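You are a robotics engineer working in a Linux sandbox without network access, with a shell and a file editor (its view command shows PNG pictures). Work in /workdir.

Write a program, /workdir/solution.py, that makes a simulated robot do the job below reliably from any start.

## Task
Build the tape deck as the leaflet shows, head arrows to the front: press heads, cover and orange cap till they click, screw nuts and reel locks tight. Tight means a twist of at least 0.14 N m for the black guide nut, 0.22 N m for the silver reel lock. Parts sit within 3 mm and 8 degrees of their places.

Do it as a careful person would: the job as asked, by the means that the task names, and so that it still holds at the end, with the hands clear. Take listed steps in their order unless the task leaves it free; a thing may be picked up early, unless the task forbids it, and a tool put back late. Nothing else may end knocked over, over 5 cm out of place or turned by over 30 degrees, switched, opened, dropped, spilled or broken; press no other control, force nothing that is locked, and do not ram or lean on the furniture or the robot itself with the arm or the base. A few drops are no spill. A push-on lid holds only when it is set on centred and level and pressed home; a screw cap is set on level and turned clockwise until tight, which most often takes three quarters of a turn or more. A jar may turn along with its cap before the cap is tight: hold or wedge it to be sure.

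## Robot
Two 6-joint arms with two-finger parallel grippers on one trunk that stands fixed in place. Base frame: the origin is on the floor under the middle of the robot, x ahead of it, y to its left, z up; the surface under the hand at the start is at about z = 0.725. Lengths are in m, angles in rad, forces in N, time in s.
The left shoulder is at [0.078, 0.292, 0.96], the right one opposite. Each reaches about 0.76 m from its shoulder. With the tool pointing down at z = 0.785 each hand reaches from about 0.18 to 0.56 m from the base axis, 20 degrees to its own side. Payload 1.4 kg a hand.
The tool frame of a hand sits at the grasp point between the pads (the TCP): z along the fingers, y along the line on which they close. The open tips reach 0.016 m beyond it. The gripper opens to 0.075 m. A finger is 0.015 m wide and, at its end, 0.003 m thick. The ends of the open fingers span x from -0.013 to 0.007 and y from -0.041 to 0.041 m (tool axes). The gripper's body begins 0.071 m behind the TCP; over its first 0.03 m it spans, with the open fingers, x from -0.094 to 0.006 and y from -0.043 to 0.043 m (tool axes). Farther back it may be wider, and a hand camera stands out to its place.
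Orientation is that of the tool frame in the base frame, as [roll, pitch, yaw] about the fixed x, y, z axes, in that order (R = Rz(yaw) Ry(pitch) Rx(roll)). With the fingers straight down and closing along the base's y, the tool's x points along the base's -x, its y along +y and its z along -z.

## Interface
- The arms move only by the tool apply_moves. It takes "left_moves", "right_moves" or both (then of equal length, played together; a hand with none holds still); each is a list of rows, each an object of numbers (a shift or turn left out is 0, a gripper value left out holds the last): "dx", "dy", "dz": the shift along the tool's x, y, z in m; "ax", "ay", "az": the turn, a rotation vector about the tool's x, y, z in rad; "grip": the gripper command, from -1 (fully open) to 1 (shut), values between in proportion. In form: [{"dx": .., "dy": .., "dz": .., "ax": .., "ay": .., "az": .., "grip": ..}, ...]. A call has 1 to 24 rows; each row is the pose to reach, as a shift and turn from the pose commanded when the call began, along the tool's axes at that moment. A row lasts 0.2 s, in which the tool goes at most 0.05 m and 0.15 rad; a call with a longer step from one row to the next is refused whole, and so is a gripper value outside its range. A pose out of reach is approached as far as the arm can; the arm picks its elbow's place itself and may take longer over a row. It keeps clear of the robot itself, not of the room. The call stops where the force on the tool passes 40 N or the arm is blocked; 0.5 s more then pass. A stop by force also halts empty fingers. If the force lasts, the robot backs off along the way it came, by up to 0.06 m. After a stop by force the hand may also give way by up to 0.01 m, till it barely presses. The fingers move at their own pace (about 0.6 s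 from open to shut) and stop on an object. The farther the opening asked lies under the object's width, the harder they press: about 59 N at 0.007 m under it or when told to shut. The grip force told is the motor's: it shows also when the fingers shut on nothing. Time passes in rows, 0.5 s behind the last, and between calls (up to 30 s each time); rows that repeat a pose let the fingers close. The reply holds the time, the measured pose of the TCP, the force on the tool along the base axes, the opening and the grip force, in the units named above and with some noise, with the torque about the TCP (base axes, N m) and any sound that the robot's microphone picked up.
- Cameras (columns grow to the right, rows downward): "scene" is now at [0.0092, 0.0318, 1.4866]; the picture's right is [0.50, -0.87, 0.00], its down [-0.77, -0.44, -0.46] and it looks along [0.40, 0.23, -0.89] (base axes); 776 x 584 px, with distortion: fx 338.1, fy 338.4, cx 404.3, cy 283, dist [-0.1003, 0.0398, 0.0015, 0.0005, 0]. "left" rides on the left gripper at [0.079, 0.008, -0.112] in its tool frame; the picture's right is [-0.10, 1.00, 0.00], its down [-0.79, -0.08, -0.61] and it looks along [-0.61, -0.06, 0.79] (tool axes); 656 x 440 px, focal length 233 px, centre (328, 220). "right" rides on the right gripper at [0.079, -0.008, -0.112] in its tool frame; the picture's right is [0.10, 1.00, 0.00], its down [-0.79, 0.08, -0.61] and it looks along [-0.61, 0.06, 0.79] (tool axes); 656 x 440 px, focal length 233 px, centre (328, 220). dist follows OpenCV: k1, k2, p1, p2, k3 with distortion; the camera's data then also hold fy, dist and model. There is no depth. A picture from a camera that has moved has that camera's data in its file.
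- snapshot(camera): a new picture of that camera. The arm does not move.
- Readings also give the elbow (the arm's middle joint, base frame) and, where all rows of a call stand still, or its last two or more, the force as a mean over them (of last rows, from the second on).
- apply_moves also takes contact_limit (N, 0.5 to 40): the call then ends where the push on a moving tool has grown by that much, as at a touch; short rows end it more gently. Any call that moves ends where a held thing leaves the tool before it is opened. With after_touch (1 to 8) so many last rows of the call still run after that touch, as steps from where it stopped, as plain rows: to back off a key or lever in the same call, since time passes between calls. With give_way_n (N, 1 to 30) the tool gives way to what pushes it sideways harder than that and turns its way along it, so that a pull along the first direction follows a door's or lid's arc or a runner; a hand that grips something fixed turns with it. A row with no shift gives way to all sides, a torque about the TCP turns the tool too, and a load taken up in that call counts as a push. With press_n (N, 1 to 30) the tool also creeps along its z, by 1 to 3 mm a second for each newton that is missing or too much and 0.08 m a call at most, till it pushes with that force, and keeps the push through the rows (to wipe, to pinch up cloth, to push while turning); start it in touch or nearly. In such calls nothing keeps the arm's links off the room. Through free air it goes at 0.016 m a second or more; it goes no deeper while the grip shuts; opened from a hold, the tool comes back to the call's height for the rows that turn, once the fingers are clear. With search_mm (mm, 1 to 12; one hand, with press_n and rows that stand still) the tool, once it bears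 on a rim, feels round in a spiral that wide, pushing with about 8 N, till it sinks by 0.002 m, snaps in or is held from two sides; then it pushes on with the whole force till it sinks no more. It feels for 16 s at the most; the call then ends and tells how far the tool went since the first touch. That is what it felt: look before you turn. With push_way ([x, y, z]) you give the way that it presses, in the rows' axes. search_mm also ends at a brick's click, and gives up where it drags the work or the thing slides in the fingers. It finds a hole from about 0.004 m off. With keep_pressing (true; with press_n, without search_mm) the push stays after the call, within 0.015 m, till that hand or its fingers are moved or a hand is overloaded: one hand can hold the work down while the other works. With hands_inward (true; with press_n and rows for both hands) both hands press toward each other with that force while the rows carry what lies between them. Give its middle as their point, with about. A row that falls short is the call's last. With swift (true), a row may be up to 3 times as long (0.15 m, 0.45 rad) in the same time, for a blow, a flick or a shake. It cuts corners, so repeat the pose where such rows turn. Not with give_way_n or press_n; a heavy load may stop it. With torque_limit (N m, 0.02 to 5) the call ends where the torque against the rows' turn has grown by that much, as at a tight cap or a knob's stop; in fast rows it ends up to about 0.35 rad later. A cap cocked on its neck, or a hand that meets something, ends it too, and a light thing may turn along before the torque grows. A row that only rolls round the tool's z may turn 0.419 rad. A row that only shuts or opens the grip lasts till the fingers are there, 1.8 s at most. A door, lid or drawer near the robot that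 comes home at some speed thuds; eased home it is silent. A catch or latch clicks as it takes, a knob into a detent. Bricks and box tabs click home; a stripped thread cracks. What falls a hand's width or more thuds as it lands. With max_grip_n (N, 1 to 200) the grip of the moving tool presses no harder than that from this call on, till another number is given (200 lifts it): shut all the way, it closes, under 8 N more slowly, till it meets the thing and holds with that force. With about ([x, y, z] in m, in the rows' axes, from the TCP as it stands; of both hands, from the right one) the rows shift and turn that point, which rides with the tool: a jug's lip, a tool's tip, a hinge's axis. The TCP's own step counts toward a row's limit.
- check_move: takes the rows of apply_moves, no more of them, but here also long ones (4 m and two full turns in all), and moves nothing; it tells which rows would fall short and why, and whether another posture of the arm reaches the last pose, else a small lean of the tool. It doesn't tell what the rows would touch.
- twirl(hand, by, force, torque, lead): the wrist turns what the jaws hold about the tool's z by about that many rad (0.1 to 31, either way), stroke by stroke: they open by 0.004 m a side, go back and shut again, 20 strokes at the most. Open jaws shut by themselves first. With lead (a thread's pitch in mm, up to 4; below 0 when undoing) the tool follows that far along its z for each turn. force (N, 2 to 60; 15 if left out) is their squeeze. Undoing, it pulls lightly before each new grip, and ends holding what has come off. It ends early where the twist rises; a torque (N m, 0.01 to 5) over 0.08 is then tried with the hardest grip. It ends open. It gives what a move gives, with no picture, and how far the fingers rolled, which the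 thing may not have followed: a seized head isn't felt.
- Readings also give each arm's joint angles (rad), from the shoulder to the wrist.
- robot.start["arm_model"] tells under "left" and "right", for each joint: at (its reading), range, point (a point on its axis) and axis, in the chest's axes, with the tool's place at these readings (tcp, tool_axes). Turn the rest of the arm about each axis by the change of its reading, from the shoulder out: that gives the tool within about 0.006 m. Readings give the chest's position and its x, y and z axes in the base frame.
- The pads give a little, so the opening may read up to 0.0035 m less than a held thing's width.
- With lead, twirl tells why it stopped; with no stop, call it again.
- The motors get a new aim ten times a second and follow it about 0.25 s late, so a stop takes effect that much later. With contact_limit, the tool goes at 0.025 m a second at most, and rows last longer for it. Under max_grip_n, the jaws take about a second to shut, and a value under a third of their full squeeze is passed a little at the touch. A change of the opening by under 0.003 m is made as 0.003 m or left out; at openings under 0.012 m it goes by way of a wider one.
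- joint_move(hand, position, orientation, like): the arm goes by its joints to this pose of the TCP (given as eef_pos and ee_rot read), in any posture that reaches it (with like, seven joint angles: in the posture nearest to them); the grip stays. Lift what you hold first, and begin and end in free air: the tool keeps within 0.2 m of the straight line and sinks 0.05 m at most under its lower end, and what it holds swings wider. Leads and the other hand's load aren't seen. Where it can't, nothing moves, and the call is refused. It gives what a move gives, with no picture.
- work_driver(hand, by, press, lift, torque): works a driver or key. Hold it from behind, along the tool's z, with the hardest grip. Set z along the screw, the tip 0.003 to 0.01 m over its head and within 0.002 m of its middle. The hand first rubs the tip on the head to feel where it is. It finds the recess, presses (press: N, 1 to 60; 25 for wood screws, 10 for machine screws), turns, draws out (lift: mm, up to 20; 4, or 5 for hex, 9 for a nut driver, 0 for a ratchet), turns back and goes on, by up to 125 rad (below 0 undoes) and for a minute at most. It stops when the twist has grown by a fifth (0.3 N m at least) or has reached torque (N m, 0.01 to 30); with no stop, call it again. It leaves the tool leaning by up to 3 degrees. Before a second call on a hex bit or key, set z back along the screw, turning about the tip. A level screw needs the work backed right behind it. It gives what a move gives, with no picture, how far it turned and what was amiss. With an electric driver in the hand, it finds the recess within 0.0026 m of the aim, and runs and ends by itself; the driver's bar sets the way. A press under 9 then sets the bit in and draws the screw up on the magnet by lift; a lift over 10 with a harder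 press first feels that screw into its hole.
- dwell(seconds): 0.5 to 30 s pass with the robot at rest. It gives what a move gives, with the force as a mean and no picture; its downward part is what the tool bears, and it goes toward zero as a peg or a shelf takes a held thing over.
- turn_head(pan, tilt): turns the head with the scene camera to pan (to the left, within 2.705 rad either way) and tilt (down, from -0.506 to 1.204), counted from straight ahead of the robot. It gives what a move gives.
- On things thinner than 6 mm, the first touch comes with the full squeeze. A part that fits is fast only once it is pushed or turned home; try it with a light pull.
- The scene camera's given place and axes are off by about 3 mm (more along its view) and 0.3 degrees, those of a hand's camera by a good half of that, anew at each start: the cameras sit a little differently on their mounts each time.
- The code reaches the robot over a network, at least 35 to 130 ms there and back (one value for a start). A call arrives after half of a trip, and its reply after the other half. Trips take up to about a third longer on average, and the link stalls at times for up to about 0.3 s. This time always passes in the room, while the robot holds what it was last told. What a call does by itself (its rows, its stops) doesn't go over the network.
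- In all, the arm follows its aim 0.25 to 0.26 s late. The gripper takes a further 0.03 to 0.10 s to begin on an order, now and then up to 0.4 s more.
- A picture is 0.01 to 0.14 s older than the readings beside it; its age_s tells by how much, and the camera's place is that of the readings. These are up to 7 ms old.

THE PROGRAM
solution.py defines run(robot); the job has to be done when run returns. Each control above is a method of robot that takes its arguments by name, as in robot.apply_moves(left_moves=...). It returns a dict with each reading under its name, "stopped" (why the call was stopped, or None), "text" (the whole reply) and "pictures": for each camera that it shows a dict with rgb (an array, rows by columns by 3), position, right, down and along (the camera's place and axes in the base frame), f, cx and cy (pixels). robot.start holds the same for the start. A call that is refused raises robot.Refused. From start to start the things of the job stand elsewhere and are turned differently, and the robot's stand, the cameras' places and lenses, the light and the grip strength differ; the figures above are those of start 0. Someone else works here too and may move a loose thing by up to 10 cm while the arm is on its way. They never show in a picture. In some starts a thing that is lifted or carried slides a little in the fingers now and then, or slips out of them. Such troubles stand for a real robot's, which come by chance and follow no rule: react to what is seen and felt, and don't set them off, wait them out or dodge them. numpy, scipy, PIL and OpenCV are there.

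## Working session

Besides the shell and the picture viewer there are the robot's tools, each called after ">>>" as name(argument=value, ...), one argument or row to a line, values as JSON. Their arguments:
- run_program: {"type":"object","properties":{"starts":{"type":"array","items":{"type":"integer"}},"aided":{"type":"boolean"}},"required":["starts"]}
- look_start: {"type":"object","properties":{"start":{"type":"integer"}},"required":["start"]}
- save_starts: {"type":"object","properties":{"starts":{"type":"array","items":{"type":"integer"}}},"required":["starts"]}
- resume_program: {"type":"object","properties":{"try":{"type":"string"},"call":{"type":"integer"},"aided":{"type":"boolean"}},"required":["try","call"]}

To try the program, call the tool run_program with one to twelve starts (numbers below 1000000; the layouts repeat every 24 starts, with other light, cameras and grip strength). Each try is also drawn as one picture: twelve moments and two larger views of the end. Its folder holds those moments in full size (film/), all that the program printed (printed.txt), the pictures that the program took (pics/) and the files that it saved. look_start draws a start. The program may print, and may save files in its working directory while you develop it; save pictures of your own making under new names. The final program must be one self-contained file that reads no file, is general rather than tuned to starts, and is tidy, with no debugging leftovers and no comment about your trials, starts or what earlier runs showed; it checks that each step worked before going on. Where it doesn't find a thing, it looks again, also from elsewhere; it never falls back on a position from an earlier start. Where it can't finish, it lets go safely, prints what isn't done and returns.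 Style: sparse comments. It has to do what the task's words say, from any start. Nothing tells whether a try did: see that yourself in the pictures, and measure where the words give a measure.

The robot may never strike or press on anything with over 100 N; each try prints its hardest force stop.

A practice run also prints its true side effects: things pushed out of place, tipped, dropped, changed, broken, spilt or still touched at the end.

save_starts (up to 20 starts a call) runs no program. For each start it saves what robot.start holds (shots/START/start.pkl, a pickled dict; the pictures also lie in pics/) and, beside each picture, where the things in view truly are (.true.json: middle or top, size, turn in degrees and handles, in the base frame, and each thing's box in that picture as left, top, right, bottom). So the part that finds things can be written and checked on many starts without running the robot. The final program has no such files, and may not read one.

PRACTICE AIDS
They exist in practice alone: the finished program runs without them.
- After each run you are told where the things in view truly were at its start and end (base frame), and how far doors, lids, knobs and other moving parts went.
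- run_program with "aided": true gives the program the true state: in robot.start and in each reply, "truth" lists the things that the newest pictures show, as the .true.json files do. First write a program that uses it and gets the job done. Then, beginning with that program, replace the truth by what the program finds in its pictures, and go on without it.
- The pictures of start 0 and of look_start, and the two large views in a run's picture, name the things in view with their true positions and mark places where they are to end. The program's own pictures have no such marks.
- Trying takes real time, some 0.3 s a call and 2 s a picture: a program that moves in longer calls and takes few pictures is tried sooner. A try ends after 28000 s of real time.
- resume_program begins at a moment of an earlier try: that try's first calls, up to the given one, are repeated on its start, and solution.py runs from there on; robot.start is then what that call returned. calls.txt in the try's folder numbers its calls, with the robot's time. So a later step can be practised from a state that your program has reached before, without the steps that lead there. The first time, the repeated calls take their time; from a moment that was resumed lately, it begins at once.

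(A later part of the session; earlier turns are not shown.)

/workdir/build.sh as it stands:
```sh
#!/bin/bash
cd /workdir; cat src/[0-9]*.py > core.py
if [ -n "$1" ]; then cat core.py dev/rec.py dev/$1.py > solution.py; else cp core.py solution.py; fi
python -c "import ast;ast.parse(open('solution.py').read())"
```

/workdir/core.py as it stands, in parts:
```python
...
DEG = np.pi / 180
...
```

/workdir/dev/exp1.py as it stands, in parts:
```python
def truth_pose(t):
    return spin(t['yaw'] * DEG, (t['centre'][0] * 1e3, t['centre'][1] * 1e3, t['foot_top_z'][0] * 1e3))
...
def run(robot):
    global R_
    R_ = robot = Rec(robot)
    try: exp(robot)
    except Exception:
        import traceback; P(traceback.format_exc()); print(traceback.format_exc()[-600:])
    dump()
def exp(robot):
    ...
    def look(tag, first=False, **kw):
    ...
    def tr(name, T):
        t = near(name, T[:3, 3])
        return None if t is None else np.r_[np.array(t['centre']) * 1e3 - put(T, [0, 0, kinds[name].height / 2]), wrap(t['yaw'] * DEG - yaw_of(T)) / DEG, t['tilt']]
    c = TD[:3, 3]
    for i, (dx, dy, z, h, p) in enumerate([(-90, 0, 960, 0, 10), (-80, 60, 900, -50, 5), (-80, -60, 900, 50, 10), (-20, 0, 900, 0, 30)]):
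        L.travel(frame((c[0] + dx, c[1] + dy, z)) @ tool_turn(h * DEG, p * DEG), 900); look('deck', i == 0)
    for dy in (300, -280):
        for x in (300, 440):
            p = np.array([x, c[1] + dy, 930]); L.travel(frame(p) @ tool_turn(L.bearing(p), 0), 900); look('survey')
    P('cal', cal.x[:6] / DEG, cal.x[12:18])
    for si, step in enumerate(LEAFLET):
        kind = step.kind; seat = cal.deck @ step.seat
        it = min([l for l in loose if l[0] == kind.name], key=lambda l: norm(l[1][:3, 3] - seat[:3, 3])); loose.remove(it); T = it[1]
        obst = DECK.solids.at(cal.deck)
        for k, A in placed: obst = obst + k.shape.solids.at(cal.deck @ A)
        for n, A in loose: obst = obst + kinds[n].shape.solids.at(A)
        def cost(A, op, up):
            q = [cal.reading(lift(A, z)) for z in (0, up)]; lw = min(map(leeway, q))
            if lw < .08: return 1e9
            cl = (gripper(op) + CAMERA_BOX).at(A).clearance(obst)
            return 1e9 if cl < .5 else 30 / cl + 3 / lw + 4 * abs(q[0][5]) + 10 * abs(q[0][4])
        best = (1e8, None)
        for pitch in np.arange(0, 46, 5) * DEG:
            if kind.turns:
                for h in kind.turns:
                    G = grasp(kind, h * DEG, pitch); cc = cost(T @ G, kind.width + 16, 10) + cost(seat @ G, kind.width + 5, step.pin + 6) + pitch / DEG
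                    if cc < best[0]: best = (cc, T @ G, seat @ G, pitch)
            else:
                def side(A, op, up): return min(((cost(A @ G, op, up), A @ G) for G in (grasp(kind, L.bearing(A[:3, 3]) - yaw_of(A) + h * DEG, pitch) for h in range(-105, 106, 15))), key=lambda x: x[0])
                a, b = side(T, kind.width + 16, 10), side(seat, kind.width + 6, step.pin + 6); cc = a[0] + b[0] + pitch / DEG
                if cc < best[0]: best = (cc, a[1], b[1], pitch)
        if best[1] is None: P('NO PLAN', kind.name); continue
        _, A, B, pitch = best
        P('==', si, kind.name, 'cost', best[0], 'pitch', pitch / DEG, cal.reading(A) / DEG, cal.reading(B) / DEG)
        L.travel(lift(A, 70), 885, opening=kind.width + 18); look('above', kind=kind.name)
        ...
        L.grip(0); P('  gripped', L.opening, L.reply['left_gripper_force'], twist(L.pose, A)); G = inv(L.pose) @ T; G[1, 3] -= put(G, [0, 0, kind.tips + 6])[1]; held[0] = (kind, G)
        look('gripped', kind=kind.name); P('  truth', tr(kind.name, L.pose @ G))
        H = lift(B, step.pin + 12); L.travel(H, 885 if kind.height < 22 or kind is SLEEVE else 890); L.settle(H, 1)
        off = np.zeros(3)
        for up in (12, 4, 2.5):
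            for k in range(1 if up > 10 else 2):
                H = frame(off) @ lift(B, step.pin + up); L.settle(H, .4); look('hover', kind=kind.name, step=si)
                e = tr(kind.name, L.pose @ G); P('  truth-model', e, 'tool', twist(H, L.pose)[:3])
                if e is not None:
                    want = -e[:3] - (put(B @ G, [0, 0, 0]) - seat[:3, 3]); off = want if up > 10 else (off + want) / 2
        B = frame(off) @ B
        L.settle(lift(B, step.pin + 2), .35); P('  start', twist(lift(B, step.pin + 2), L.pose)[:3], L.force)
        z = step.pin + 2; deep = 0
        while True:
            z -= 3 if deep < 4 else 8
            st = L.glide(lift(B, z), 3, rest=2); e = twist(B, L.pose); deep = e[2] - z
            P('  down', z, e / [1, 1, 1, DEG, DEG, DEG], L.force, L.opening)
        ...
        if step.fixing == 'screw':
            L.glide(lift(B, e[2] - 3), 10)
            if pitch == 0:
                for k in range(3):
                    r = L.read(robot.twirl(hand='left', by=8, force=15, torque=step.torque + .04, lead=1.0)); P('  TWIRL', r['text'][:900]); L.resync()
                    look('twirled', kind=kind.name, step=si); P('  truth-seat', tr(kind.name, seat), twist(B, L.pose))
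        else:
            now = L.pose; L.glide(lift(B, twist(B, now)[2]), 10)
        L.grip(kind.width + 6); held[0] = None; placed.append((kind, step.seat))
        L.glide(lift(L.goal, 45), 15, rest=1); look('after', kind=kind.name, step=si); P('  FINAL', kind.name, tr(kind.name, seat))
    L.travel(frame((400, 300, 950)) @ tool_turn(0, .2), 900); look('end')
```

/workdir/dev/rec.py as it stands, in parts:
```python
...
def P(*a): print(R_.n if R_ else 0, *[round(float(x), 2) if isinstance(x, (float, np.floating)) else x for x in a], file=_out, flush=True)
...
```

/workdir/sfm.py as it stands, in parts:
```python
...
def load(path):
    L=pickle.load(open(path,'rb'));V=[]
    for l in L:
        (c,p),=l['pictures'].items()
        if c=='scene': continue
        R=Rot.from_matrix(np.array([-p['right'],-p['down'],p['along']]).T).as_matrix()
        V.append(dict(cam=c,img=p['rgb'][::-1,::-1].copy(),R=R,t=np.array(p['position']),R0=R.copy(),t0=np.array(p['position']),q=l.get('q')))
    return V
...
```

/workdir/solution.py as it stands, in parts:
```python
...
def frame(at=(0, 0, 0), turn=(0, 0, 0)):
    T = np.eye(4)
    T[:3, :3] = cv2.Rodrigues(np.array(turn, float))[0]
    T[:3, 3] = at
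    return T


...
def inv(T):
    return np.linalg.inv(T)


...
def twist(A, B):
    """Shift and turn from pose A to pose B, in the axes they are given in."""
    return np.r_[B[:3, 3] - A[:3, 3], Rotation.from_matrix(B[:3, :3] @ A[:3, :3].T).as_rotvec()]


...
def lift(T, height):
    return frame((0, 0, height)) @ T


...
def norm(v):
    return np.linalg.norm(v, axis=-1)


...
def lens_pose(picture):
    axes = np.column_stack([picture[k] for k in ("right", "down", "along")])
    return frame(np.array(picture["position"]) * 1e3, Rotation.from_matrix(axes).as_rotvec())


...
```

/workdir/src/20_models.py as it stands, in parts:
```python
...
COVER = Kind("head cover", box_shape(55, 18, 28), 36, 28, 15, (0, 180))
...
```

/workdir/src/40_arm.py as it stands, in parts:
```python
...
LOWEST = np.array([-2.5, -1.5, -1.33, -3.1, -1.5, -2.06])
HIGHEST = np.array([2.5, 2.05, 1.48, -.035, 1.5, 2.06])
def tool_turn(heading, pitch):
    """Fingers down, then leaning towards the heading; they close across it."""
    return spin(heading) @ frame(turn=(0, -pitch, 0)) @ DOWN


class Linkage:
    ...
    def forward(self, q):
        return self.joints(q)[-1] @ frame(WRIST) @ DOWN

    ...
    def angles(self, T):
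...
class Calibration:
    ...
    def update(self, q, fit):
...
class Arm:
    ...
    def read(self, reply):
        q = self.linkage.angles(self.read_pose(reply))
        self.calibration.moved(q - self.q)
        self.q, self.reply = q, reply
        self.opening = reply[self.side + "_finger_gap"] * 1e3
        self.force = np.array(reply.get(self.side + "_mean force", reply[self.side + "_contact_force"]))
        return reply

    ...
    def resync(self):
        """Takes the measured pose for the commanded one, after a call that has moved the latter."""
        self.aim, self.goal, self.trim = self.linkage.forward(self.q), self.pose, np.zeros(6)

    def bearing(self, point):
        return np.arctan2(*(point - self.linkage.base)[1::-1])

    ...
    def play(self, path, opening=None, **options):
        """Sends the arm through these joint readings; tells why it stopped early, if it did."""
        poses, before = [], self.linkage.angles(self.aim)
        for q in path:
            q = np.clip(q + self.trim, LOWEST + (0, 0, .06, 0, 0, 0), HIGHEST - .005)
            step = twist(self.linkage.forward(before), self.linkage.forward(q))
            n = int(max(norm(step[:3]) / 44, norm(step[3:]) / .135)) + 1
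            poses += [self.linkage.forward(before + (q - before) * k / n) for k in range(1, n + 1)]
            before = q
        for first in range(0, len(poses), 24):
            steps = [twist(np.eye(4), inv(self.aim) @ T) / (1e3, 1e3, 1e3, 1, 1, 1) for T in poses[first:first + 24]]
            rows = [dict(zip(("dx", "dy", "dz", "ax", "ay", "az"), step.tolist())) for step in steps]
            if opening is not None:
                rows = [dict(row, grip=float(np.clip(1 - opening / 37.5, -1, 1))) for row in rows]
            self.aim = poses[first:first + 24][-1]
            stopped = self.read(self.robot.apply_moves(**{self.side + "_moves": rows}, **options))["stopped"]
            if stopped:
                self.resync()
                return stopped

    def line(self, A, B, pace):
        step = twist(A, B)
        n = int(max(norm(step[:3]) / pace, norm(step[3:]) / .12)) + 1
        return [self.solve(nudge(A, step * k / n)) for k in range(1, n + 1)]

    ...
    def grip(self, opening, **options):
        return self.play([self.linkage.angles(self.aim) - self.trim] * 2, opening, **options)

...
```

>>> run_program(
  starts=[7],
  aided=true,
)

```text
start 7: the program ran to its end; ended at 3 s after 2 calls; force stops 0; side effects: none; picture: runs/008_start7/film.png
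truly, at the start (base frame, m): bare tape deck middle [0.51, 0.27, 0.784], turned -90.0 degrees; brass spacer middle [0.322, 0.658, 0.73], turned 99.0 degrees; guide roller middle [0.356, 0.542, 0.733], turned -62.0 degrees; brass spacer middle [0.305, -0.128, 0.73], turned -46.0 degrees; guide roller middle [0.317, 0.062, 0.733], turned 118.0 degrees; capstan sleeve middle [0.453, 0.058, 0.748], turned -90.0 degrees; rubber pinch roller middle [0.464, 0.007, 0.744], turned -87.0 degrees; full silver reel middle [0.605, 0.538, 0.748], turned -90.0 degrees; empty gold reel middle [0.605, 0.002, 0.748], turned -90.0 degrees; black guide nut middle [0.398, 0.591, 0.743], turned -90.0 degrees; silver reel lock middle [0.456, 0.602, 0.744], turned 125.0 degrees; black guide nut middle [0.398, -0.051, 0.743], turned -90.0 degrees; silver reel lock middle [0.455, -0.052, 0.744], turned -90.0 degrees; black erase head middle [0.51, 0.537, 0.747], turned -78.0 degrees; red record head middle [0.513, 0.605, 0.747], turned 164.0 degrees; green playback head middle [0.51, 0.485, 0.747], turned -82.0 degrees
truly, at the end (base frame, m): bare tape deck middle [0.51, 0.27, 0.784], turned -90.0 degrees; brass spacer middle [0.322, 0.658, 0.73], turned 99.0 degrees; guide roller middle [0.356, 0.542, 0.733], turned -62.0 degrees; brass spacer middle [0.305, -0.128, 0.73], turned -46.0 degrees; guide roller middle [0.317, 0.062, 0.733], turned 118.0 degrees; capstan sleeve middle [0.453, 0.058, 0.748], turned -90.0 degrees; rubber pinch roller middle [0.464, 0.007, 0.744], turned -87.0 degrees; full silver reel middle [0.605, 0.538, 0.748], turned -90.0 degrees; empty gold reel middle [0.605, 0.002, 0.748], turned -90.0 degrees; black guide nut middle [0.398, 0.591, 0.743], turned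 -90.0 degrees; silver reel lock middle [0.456, 0.602, 0.744], turned 125.0 degrees; black guide nut middle [0.398, -0.051, 0.743], turned -90.0 degrees; silver reel lock middle [0.455, -0.052, 0.744], turned -90.0 degrees; black erase head middle [0.51, 0.537, 0.747], turned -78.0 degrees; red record head middle [0.513, 0.605, 0.747], turned 164.0 degrees; green playback head middle [0.51, 0.485, 0.747], turned -82.0 degrees
^^^^^^^^^^^^^^^^^^^^^^^^^^^^^^^^^^^^^^^^^
  File "solution.py", line 594, in play
    stopped = self.read(self.robot.apply_moves(**{self.side + "_moves": rows}, **options))["stopped"]
                        ~~~~~~~~~~~~~~~~~~~~~~^^^^^^^^^^^^^^^^^^^^^^^^^^^^^^^^^^^^^^^^^^^
  File "solution.py", line 661, in g
    r = f(**kw); s.n += 1; s.note(r)
           ~~~~~~~~~~~~^^
Refused: row 4 steps farther than a row can; nothing moved
```

```bash
cd /workdir; python - <<'E'
s=open('src/40_arm.py').read()
a=s.index("        poses, before = [], self.linkage.angles(self.aim)");b=s.index("    def line(self")
s=s[:a]+'''        path = [np.clip(q + self.trim, LOWEST + (0, 0, .06, 0, 0, 0), HIGHEST - .005) for q in path]
        while path:
            rows, start = [], inv(self.aim)
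            while path and len(rows) < 24 and norm(twist(np.eye(4), start @ self.aim)[3:]) < 1.4:
                T = self.linkage.forward(path[0])
                step = twist(self.aim, T)
                if norm(step[:3]) > 46 or norm(step[3:]) > .132:
                    path.insert(0, (self.linkage.angles(self.aim) + path[0]) / 2)
                    continue
                path.pop(0)
                self.aim = T
                step = twist(np.eye(4), start @ T) / (1e3, 1e3, 1e3, 1, 1, 1)
                rows.append(dict(zip(("dx", "dy", "dz", "ax", "ay", "az"), step.tolist())))
                if opening is not None:
                    rows[-1]["grip"] = float(np.clip(1 - opening / 37.5, -1, 1))
            stopped = self.read(self.robot.apply_moves(**{self.side + "_moves": rows}, **options))["stopped"]
            if stopped:
                self.resync()
                return stopped

'''+s[b:]
open('src/40_arm.py','w').write(s)
s=open('dev/exp1.py').read()
s=s.replace("tool_turn(L.bearing(p), 0), 900); look('survey')","tool_turn(L.bearing(p), 0), 900); look('survey')\n            for t in robot.things:\n                if t['name'] in kinds and not any(l[0] == t['name'] and norm(l[1][:3, 3] - truth_pose(t)[:3, 3]) < 110 for l in loose): loose.append([t['name'], truth_pose(t)])")
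open('dev/exp1.py','w').write(s)
E
./build.sh exp1; wc -l solution.py
cat > dev/fake.py <<'E'
# kinematic stand-in, to catch plain errors before a real try
import pickle,json,sys,numpy as np
sys.path.insert(0,'/workdir')
from scipy.spatial.transform import Rotation as Rot
class Fake:
    class Refused(Exception): pass
    def __init__(s,n):
        import core;s.c=core;s.start=pickle.load(open(f'/workdir/shots/{n}/start.pkl','rb'));s.S=dict(s.start);s.n=0
        s.T={h:core.frame(np.array(s.S[h+'_eef_pos'])*1e3,Rot.from_euler('xyz',s.S[h+'_ee_rot']).as_rotvec()) for h in('left','right')}
        s.M={h:core.inv(s.T[h])@core.lens_pose(s.start['pictures'][h]) for h in s.T};s.truth=[]
        for c in('scene','left','right'):
            for t in json.load(open(f'/workdir/shots/{n}/pics/000_{c}.true.json'))['things']:
                if not any(t['centre']==u['centre'] for u in s.truth): s.truth.append(t)
    def reply(s):
        for h,T in s.T.items():
            T=s.c.lift(T,max(0,getattr(s,'floor',0)-T[2,3]));s.S[h+'_eef_pos']=(T[:3,3]/1e3).tolist();s.S[h+'_ee_rot']=Rot.from_matrix(T[:3,:3]).as_euler('xyz').tolist()
        s.n+=1
        if s.n%9==0: s.S['left_contact_force']=[0,0,36]
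        else: s.S['left_contact_force']=[0,0,0]
        return dict(s.S,truth=s.truth)
    def apply_moves(s,left_moves=None,right_moves=None,**k):
        for h,rows in(('left',left_moves),('right',right_moves)):
            if not rows: continue
            assert len(rows)<=24;b=np.zeros(6)
            for r in rows:
                v=np.array([r[k] for k in('dx','dy','dz','ax','ay','az')]);assert np.linalg.norm((v-b)[:3])<.05 and np.linalg.norm((v-b)[3:])<.15;b=v
                if 'grip' in r: s.S[h+'_finger_gap']=.0375*(1-r['grip'])
            s.T[h]=s.T[h]@s.c.frame(v[:3]*1e3,v[3:])
        return s.reply()
    def twirl(s,**k): return s.reply()
    def dwell(s,**k): return s.reply()
    def snapshot(s,camera):
        p=dict(s.start['pictures'][camera])
        if camera!='scene':
            C=s.T[camera]@s.M[camera];p.update(position=C[:3,3]/1e3,right=C[:3,0],down=C[:3,1],along=C[:3,2],rgb=np.zeros_like(p['rgb']))
        return dict(pictures={camera:p},truth=s.truth)
if __name__=='__main__':
    import os;os.makedirs('/tmp/f',exist_ok=True);os.chdir('/tmp/f');import solution;solution.run(Fake(int(sys.argv[1])))
E
time python dev/fake.py 7; grep -E "==|NO|Trace|Error" /tmp/f/out.txt
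```

```text
800 solution.py
Traceback (most recent call last):
  File "/workdir/solution.py", line 696, in run
    try: exp(robot)
         ~~~^^^^^^^
  File "/workdir/solution.py", line 738, in exp
    it = min([l for l in loose if l[0] == kind.name], key=lambda l: norm(l[1][:3, 3] - seat[:3, 3])); loose.remove(it); T = it[1]
ValueError: min() iterable argument is empty

21 == 0 black erase head cost 39.51 pitch 10.0 [ 27.39  66.79 -40.06 -36.38  -2.64 -15.17] [  4.35  31.86   9.43 -51.26  -0.75  -4.28]
62 NO PLAN red record head
62 == 2 green playback head cost 37.3 pitch 5.0 [ 21.56  66.73 -39.57 -32.02  -1.17 -13.51] [ -4.18  36.35   2.39 -43.73   0.36   4.16]
107 Traceback (most recent call last):
    it = min([l for l in loose if l[0] == kind.name], key=lambda l: norm(l[1][:3, 3] - seat[:3, 3])); loose.remove(it); T = it[1]
ValueError: min() iterable argument is empty
real	0m1.788s
user	0m1.882s
sys	0m0.065s
```

```bash
cd /workdir; python - <<'E'
s=open('dev/exp1.py').read()
s=s.replace("        it = min([l for l","        if not any(l[0] == kind.name for l in loose): P('MISSING', kind.name); continue\n        it = min([l for l")
s=s.replace("loose.remove(it);","loose[:] = [l for l in loose if l is not it];")
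s=s.replace("for h in kind.turns:","for h in (kind.turns if kind is COVER else (0, 90, 180, -90)):").replace("step.pin + 6) + pitch / DEG\n","step.pin + 6) + pitch / DEG + (50 if h not in kind.turns else 0)\n").replace("L.grip(kind.width + 6)","L.grip(L.opening + 8)")
open('dev/exp1.py','w').write(s)
E
./build.sh exp1; time python dev/fake.py 7; grep -E "==|NO|MISS|Trace|Error" /tmp/f/out.txt
```

```text
Traceback (most recent call last):
  File "/workdir/solution.py", line 696, in run
    try: exp(robot)
         ~~~^^^^^^^
  File "/workdir/solution.py", line 772, in exp
    H = frame(off) @ lift(B, step.pin + up); L.settle(H, .4); look('hover', kind=kind.name, step=si)
                                             ~~~~~~~~^^^^^^^
  File "/workdir/solution.py", line 631, in settle
    q = self.solve(T)
  File "/workdir/solution.py", line 577, in solve
    raise Trouble("a pose is out of reach")
solution.Trouble: a pose is out of reach

21 == 0 black erase head cost 39.51 pitch 10.0 [ 27.39  66.79 -40.06 -36.38  -2.64 -15.17] [  4.35  31.86   9.43 -51.26  -0.75  -4.28]
62 == 1 red record head cost 112.46 pitch 20.0 [ 35.51  70.51 -47.4  -35.88 -15.53 -49.76] [ -2.84  31.85   9.04 -39.86  19.97  93.02]
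75 Traceback (most recent call last):
real	0m1.500s
user	0m1.614s
sys	0m0.073s
```

```bash
cd /workdir; sed -i 's/if e is not None:/if e is not None and norm(e[:3]) < 15:/' dev/exp1.py; ./build.sh exp1; time python dev/fake.py 7; grep -E "==|NO|MISS|Trace|Error" /tmp/f/out.txt
```

```text
21 == 0 black erase head cost 39.51 pitch 10.0 [ 27.39  66.79 -40.06 -36.38  -2.64 -15.17] [  4.35  31.86   9.43 -51.26  -0.75  -4.28]
50 == 1 red record head cost 112.46 pitch 20.0 [ 35.51  70.51 -47.4  -35.88 -15.53 -49.76] [ -2.84  31.85   9.04 -39.86  19.97  93.02]
79 == 2 green playback head cost 37.3 pitch 5.0 [ 21.56  66.73 -39.57 -32.02  -1.17 -13.51] [ -4.18  36.35   2.39 -43.73   0.36   4.16]
108 MISSING head cover
108 == 4 capstan sleeve cost 22.39 pitch 0.0 [-31.62  66.31 -37.67 -28.64   0.     0.  ] [-12.31  45.71 -12.81 -32.91  -0.    -0.  ]
137 == 5 rubber pinch roller cost 30.34 pitch 0.0 [-30.91  65.31 -34.49 -30.82   0.    84.96] [-11.38  39.3   -0.94 -38.36   0.    26.97]
166 MISSING orange roller cap
166 == 7 brass spacer cost 27.08 pitch 0.0 [ 53.8   62.84 -26.4  -36.43   0.    -0.  ] [ 14.74  44.39  -7.67 -36.71  -0.    -0.  ]
195 == 8 brass spacer cost 33.99 pitch 0.0 [-65.31  64.88 -30.51 -34.37  -0.   -84.9 ] [-22.83  48.73 -15.55 -33.18  -0.    -0.  ]
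224 == 9 guide roller cost 16.22 pitch 0.0 [ 39.27  49.83  -0.28 -49.55   0.     0.  ] [ 14.74  43.55  -8.51 -35.04  -0.    -0.  ]
253 == 10 guide roller cost 15.71 pitch 0.0 [-42.8   44.32  10.63 -54.94  -0.    -0.  ] [-22.83  47.97 -16.45 -31.52  -0.    -0.  ]
282 == 11 black guide nut cost 24.97 pitch 0.0 [ 39.39  61.73 -27.38 -34.35  -0.   -13.66] [ 14.74  42.16 -10.29 -31.87  -0.    -0.  ]
317 == 12 black guide nut cost 29.75 pitch 0.0 [-51.24  61.9  -27.71 -34.19  -0.   -84.84] [-22.83  46.73 -18.36 -28.38  -0.    -0.  ]
349 == 13 full silver reel cost 45.04 pitch 30.0 [ 23.59  67.31 -38.94 -58.37   0.     0.  ] [  6.09  38.07  -0.06 -68.01  -0.    -0.  ]
375 == 14 empty gold reel cost 54.78 pitch 35.0 [-28.67  70.24 -42.89 -62.35   0.    -0.  ] [-12.81  36.75   4.28 -76.03   0.     0.  ]
404 == 15 silver reel lock cost 32.9 pitch 15.0 [ 37.33  57.96 -21.06 -51.91  -0.    -0.  ] [  6.09  51.85 -30.31 -36.55  -0.    -0.  ]
433 == 16 silver reel lock cost 37.02 pitch 20.0 [-41.71  60.5  -25.46 -55.04  -0.    -0.  ] [-12.81  48.54 -23.74 -44.81   0.     0.  ]
real	0m6.759s
user	0m6.853s
sys	0m0.060s
```

>>> run_program(
  starts=[7],
  aided=true,
)

```text
start 7: the program ran to its end; ended at 1092 s after 1028 calls; force stops 0; side effects: none; picture: runs/009_start7/film.png
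truly, at the start (base frame, m): bare tape deck middle [0.51, 0.27, 0.784], turned -90.0 degrees; brass spacer middle [0.322, 0.658, 0.73], turned 99.0 degrees; guide roller middle [0.356, 0.542, 0.733], turned -62.0 degrees; brass spacer middle [0.305, -0.128, 0.73], turned -46.0 degrees; guide roller middle [0.317, 0.062, 0.733], turned 118.0 degrees; capstan sleeve middle [0.453, 0.058, 0.748], turned -90.0 degrees; rubber pinch roller middle [0.464, 0.007, 0.744], turned -87.0 degrees; full silver reel middle [0.605, 0.538, 0.748], turned -90.0 degrees; empty gold reel middle [0.605, 0.002, 0.748], turned -90.0 degrees; black guide nut middle [0.398, 0.591, 0.743], turned -90.0 degrees; silver reel lock middle [0.456, 0.602, 0.744], turned 125.0 degrees; black guide nut middle [0.398, -0.051, 0.743], turned -90.0 degrees; silver reel lock middle [0.455, -0.052, 0.744], turned -90.0 degrees; black erase head middle [0.51, 0.537, 0.747], turned -78.0 degrees; red record head middle [0.513, 0.605, 0.747], turned 164.0 degrees; green playback head middle [0.51, 0.485, 0.747], turned -82.0 degrees
truly, at the end (base frame, m): bare tape deck middle [0.511, 0.27, 0.784], turned -90.0 degrees; brass spacer middle [0.477, 0.427, 0.794], turned 144.0 degrees; guide roller middle [0.331, 0.5, 0.733], turned 81.0 degrees; guide roller middle [0.44, 0.14, 0.805], turned 133.0 degrees; capstan sleeve middle [0.473, 0.21, 0.796], turned -119.0 degrees; rubber pinch roller middle [0.453, 0.194, 0.797], turned 105.0 degrees; full silver reel middle [0.595, 0.531, 0.748], turned -86.0 degrees; empty gold reel middle [0.557, 0.187, 0.81], turned -120.0 degrees; black guide nut middle [0.441, 0.546, 0.743], turned -90.0 degrees; silver reel lock middle [0.462, 0.607, 0.744], turned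 133.0 degrees; black guide nut middle [0.439, 0.14, 0.826], turned 151.0 degrees; silver reel lock middle [0.524, 0.197, 0.816], turned -74.0 degrees; black erase head middle [0.489, 0.329, 0.797], turned -91.0 degrees; red record head middle [0.452, 0.305, 0.807], turned -58.0 degrees; green playback head middle [0.482, 0.27, 0.797], turned -90.0 degrees; head cover middle [0.512, 0.002, 0.751], turned -90.0 degrees
```

```bash
cd /workdir; sed -n 1,105p runs/009_start7/out.txt | cut -c1-200
```

```text
5   look deck 371 0.86 [-0.57 -0.38  0.74  1.    3.31 -0.65]
7   look deck 318 0.83 [ 1.47 -0.69  0.31 -0.06  0.02 -0.19]
10   look deck 322 0.82 [ 0.19  1.55 -0.5  -0.09  0.2   0.25]
12   look deck 294 0.84 [-0.29 -1.13 -1.03  0.09  0.17 -0.19]
14   look survey 173 0.86 [ 2.14 -3.03  0.79 -0.19 -0.34  0.12]
16   look survey 111 0.83 [-0.99 -0.62  0.16 -0.1   0.07  0.16]
19   look survey 95 0.88 [ 0.19  1.84 -0.01  0.14  0.11  0.19]
21   look survey 56 0.6 [-1.63  1.47 -1.79  0.09  0.46  0.34]
21 cal [-0.14 -0.   -0.5   4.19  0.38 -0.58] [15.39 -1.84 -2.17 -0.44 -0.07 -0.37]
21 == 0 black erase head cost 36.92 pitch 10.0 [ 28.37  62.4  -31.62 -44.41  -3.02 -15.74] [  4.79  28.65  14.3  -56.94  -1.05  -4.33]
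23   look above 102 0.84 [-0.12 -0.62 -0.38  0.03  0.11 -0.  ]
23   moved [0. 0. 0. 0. 0. 0.]
30   look close 69 0.81 [ 0.97 -1.89  0.11 -0.    0.01 -0.22]
36   at [-0.66 -0.15 -1.16 -0.   -0.   -0.  ] [-11.1  -5.9   1.1]
37   look at 47 0.76 [ 0.41 -0.15  0.19  0.02 -0.06 -0.06]
38   gripped 16.8 57.7 [-1.44 -0.48 -1.54 -0.    0.   -0.  ]
39   look gripped 48 0.79 [ 0.14 -0.18  0.03  0.02 -0.   -0.03]
39   truth [-0.35  0.93  0.15  0.07  0.  ]
49   look hover 366 0.92 [ 0.08  0.43  0.64  0.11 -0.07 -0.  ]
49   truth-model [-0.42 -0.21 -0.12  0.22  0.  ] tool [-0.01  0.18  0.66]
55   look hover 355 0.91 [ 0.11 -0.83  0.23 -0.03 -0.04 -0.12]
55   truth-model [-0.33  0.52 -0.62  0.3   0.  ] tool [ 0.84 -0.7  -0.5 ]
61   look hover 357 0.9 [ 0.21 -0.17  0.1   0.03 -0.04 -0.04]
61   truth-model [ 0.16 -0.07 -0.18  0.22  0.  ] tool [0.38 0.19 0.81]
67   look hover 352 0.89 [ 0.17 -0.45  0.23 -0.   -0.04 -0.07]
67   truth-model [-0.17 -0.04 -0.11  0.01  0.  ] tool [0.96 0.07 0.33]
73   look hover 351 0.9 [-0.08  0.16  0.01  0.    0.01  0.03]
73   truth-model [-0.05  0.52 -0.59  0.2   0.  ] tool [-0.13  0.47 -0.1 ]
78   start [-0.68 -0.17  0.35] [ 2.5  1.7 -0.3]
79   down 5.2 [ 0.31  0.32  7.47  0.24 -0.06  0.02] [0.94 0.52 0.98] 16.8
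80   down 2.2 [ 0.41  0.23  4.54  0.24 -0.05 -0.09] [0.06 0.33 1.67] 16.8
81   down -0.8 [ 0.41  0.23  1.72  0.24 -0.05  0.03] [0.47 0.04 1.19] 16.8
82   down -3.8 [ 0.61  0.04  1.21  0.24 -0.05 -0.09] [-0.05  0.68  3.26] 16.8
83   down -11.8 [ 0.51  0.34  0.3   0.24 -0.05  0.03] [-1.45  0.19  6.9 ] 16.8
84   down -19.8 [ 0.51  0.06 -0.5   0.24 -0.05 -0.09] [-0.33  0.27 11.88] 16.8
85   down -27.8 [ 0.91  0.45 -1.31  0.24 -0.04  0.03] [-2.25  0.27 15.54] 16.8
86   down -35.8 [ 1.11  0.26 -1.73  0.23 -0.1  -0.08] [-0.58  0.28 19.89] 16.8
87   down -43.8 [ 0.9   0.07 -2.34  0.23 -0.1  -0.08] [-2.76  0.23 22.92] 16.8
88   down -51.8 [ 1.    0.27 -3.42  0.3  -0.33 -0.07] [-2.44 -0.09 27.92] 16.8
89   down -59.8 [ 0.8   0.08 -4.89  0.3  -0.21 -0.07] [-5.43 -0.21 31.21] 16.8
90   down -67.8 [ 0.2   0.08 -8.21  0.24  0.19 -0.08] [-6.01 -0.48 33.53] 16.8
91   down -75.8 [ 0.3   0.08 -9.31  0.24  0.19 -0.08] [-7.11 -0.26 37.26] 16.8
92   look down 46 0.13 [0. 0. 0. 0. 0. 0.]
92   truth-seat [2.  1.  1.2 0.  1. ]
96   look after 383 0.9 [-0.01  1.27  0.36  0.1  -0.03  0.13]
96   FINAL black erase head [ 4.  -0.  -0.8 -2.  20. ]
96 == 1 red record head cost 107.64 pitch 20.0 [ 36.71  66.26 -38.69 -43.59 -16.29 -50.34] [ -2.61  28.83  14.1  -45.55  19.47  93.42]
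98   look above 172 0.77 [-0.11 -0.53 -0.51 -0.02  0.1  -0.02]
98   moved [ 0.    0.    0.    0.    0.   -0.02]
105   look close 127 0.7 [ 0.77 -1.23  0.05 -0.07 -0.02 -0.12]
111   at [ 1.43  0.25 -0.17 -0.   -0.    0.  ] [-9.3 -7.5  0.2]
112   look at 108 0.68 [-0.32  0.27 -0.34 -0.03  0.02  0.08]
113   gripped 21.0 58.1 [-0.44 -0.76 -2.62 -0.    0.    0.  ]
114   look gripped 109 0.67 [-0.03  0.15 -0.14 -0.01 -0.01  0.02]
114   truth [ 0.81 -1.08  1.57 -0.04  1.  ]
125   look hover 210 0.8 [ 0.13 -0.55  0.24  0.05 -0.14 -0.15]
125   truth-model [-2.41  2.84  1.56 -0.11  0.  ] tool [1.35 0.42 1.07]
131   look hover 217 0.84 [-0.1   1.15  0.19  0.01 -0.04  0.18]
131   truth-model [-1.92  2.75  1.65 -0.16  0.  ] tool [ 1.55  1.08 -0.09]
137   look hover 214 0.81 [-0.1  -0.89  0.22 -0.03 -0.01 -0.14]
137   truth-model [-1.98  2.92  1.68 -0.18  0.  ] tool [-0.14 -0.13  0.93]
141   look hover 218 0.84 [ 0.25 -0.59  0.17 -0.02 -0.07 -0.07]
141   truth-model [-1.82  2.62  1.94  0.09  0.  ] tool [0.76 0.24 0.21]
147   look hover 211 0.82 [-0.03  0.45  0.13  0.01 -0.02  0.07]
147   truth-model [-2.25  2.48  0.93 -0.18  0.  ] tool [0.39 1.23 0.36]
152   start [-0.91  0.21 -1.22] [-0.6  0.1  0. ]
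153   down 5.2 [ 0.48  0.21  6.8   0.02 -0.14  0.04] [-1.67  0.02  0.71] 20.7
154   down 2.2 [ 0.78 -0.28  5.44  0.02 -0.3  -0.02] [-0.32  0.15  0.71] 20.7
155   down -0.8 [ 1.07  0.01  2.29  0.03 -0.4   0.06] [ 0.83 -0.43  0.8 ] 20.7
156   down -3.8 [ 0.77 -0.18  1.07  0.03 -0.4  -0.06] [-1.37  0.    1.97] 20.7
157   down -11.8 [ 0.87 -0.28  0.57  0.03 -0.4  -0.06] [ 1.47 -0.3   6.48] 20.7
158   down -19.8 [ 1.37  0.01 -0.24  0.08 -0.39 -0.17] [ 1.74 -0.93 11.58] 20.7
159   down -27.8 [ 1.16  0.11 -0.87  0.12 -0.44 -0.37] [ 1.88 -1.19 15.53] 20.7
160   down -35.8 [ 1.17  0.52 -1.59  0.29 -0.49 -0.51] [ 0.86 -0.85 18.91] 20.7
161   down -43.8 [ 1.46  0.53 -2.54  0.39 -0.59 -0.79] [-1.29 -1.15 22.74] 20.7
162   down -51.8 [ 1.86  0.45 -3.26  0.6  -0.58 -1.26] [-2.36 -0.97 26.66] 21.0
163   down -59.8 [ 2.06  0.65 -4.38  0.64 -0.57 -1.49] [-4.39 -0.84 29.91] 21.0
164   down -67.8 [ 0.76  0.58 -8.35  0.84  0.03 -1.86] [-5.37 -1.98 33.19] 21.0
165   down -75.8 [ 0.85  0.96 -9.3   0.76 -0.02 -2.22] [-8.21 -1.97 36.38] 21.0
166   look down 76 0.3 [0. 0. 0. 0. 0. 0.]
166   truth-seat [ 3.   1.   1.2 -3.   1. ]
170   look after 219 0.82 [ 0.34 -0.64  0.03 -0.03 -0.08 -0.12]
170   FINAL red record head [ 1.  -3.   2.2 -3.  23. ]
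170 == 2 green playback head cost 34.59 pitch 5.0 [ 22.7   62.59 -31.16 -39.72  -1.69 -13.76] [ -3.74  33.4    7.52 -49.35  -0.09   4.61]
173   look above 134 0.82 [-0.07 -1.2  -0.37 -0.1   0.09 -0.1 ]
173   moved [0. 0. 0. 0. 0. 0.]
180   look close 89 0.74 [-0.12 -0.52  0.01 -0.04  0.05  0.04]
186   at [ 1.59  0.92  0.96  0.   -0.    0.  ] [ 2.4  1.1 -1.8]
187   look at 72 0.72 [ 0.14 -0.43  0.11  0.02  0.01 -0.01]
188   gripped 17.1 58.1 [ 1.15  0.81  1.25 -0.   -0.    0.  ]
189   look gripped 72 0.7 [ 0.02  0.02  0.12  0.02 -0.    0.01]
189   truth [-0.08  0.58  0.11  0.04  0.  ]
201   look hover 308 0.9 [ 0.28  0.7   0.46  0.15 -0.08  0.01]
201   truth-model [ 0.07  0.2  -0.02 -0.01  0.  ] tool [0.58 0.79 0.76]
207   look hover 294 0.92 [ 0.09  0.97 -0.07  0.07 -0.    0.14]
207   truth-model [ 0.11  0.33 -0.41 -0.09  0.  ] tool [0.97 0.82 0.38]
213   look hover 296 0.93 [ 0.19  0.15  0.17  0.03 -0.05  0.  ]
213   truth-model [-0.04  0.57 -0.54 -0.23  0.  ] tool [ 1.12 -0.3   1.32]
219   look hover 281 0.9 [-0.04  0.93  0.12  0.05  0.01  0.13]
219   truth-model [-0.14  0.15 -0.04 -0.    0.  ] tool [-0.7   0.24 -0.83]
225   look hover 290 0.91 [ 0.15 -0.69  0.28  0.06 -0.06 -0.15]
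225   truth-model [-0.29  0.83 -0.27 -0.03  0.  ] tool [ 1.2  -0.53 -0.45]
230   start [ 0.35  0.34 -0.17] [-1.7 -0.7  2.4]
231   down 5.2 [ 1.05  0.16  7.8   0.03 -0.2   0.05] [-0.21 -0.1   0.53] 17.1
232   down 2.2 [ 0.74 -0.34  4.94 -0.03 -0.31  0.05] [ 0.66 -0.36  0.92] 17.1
```

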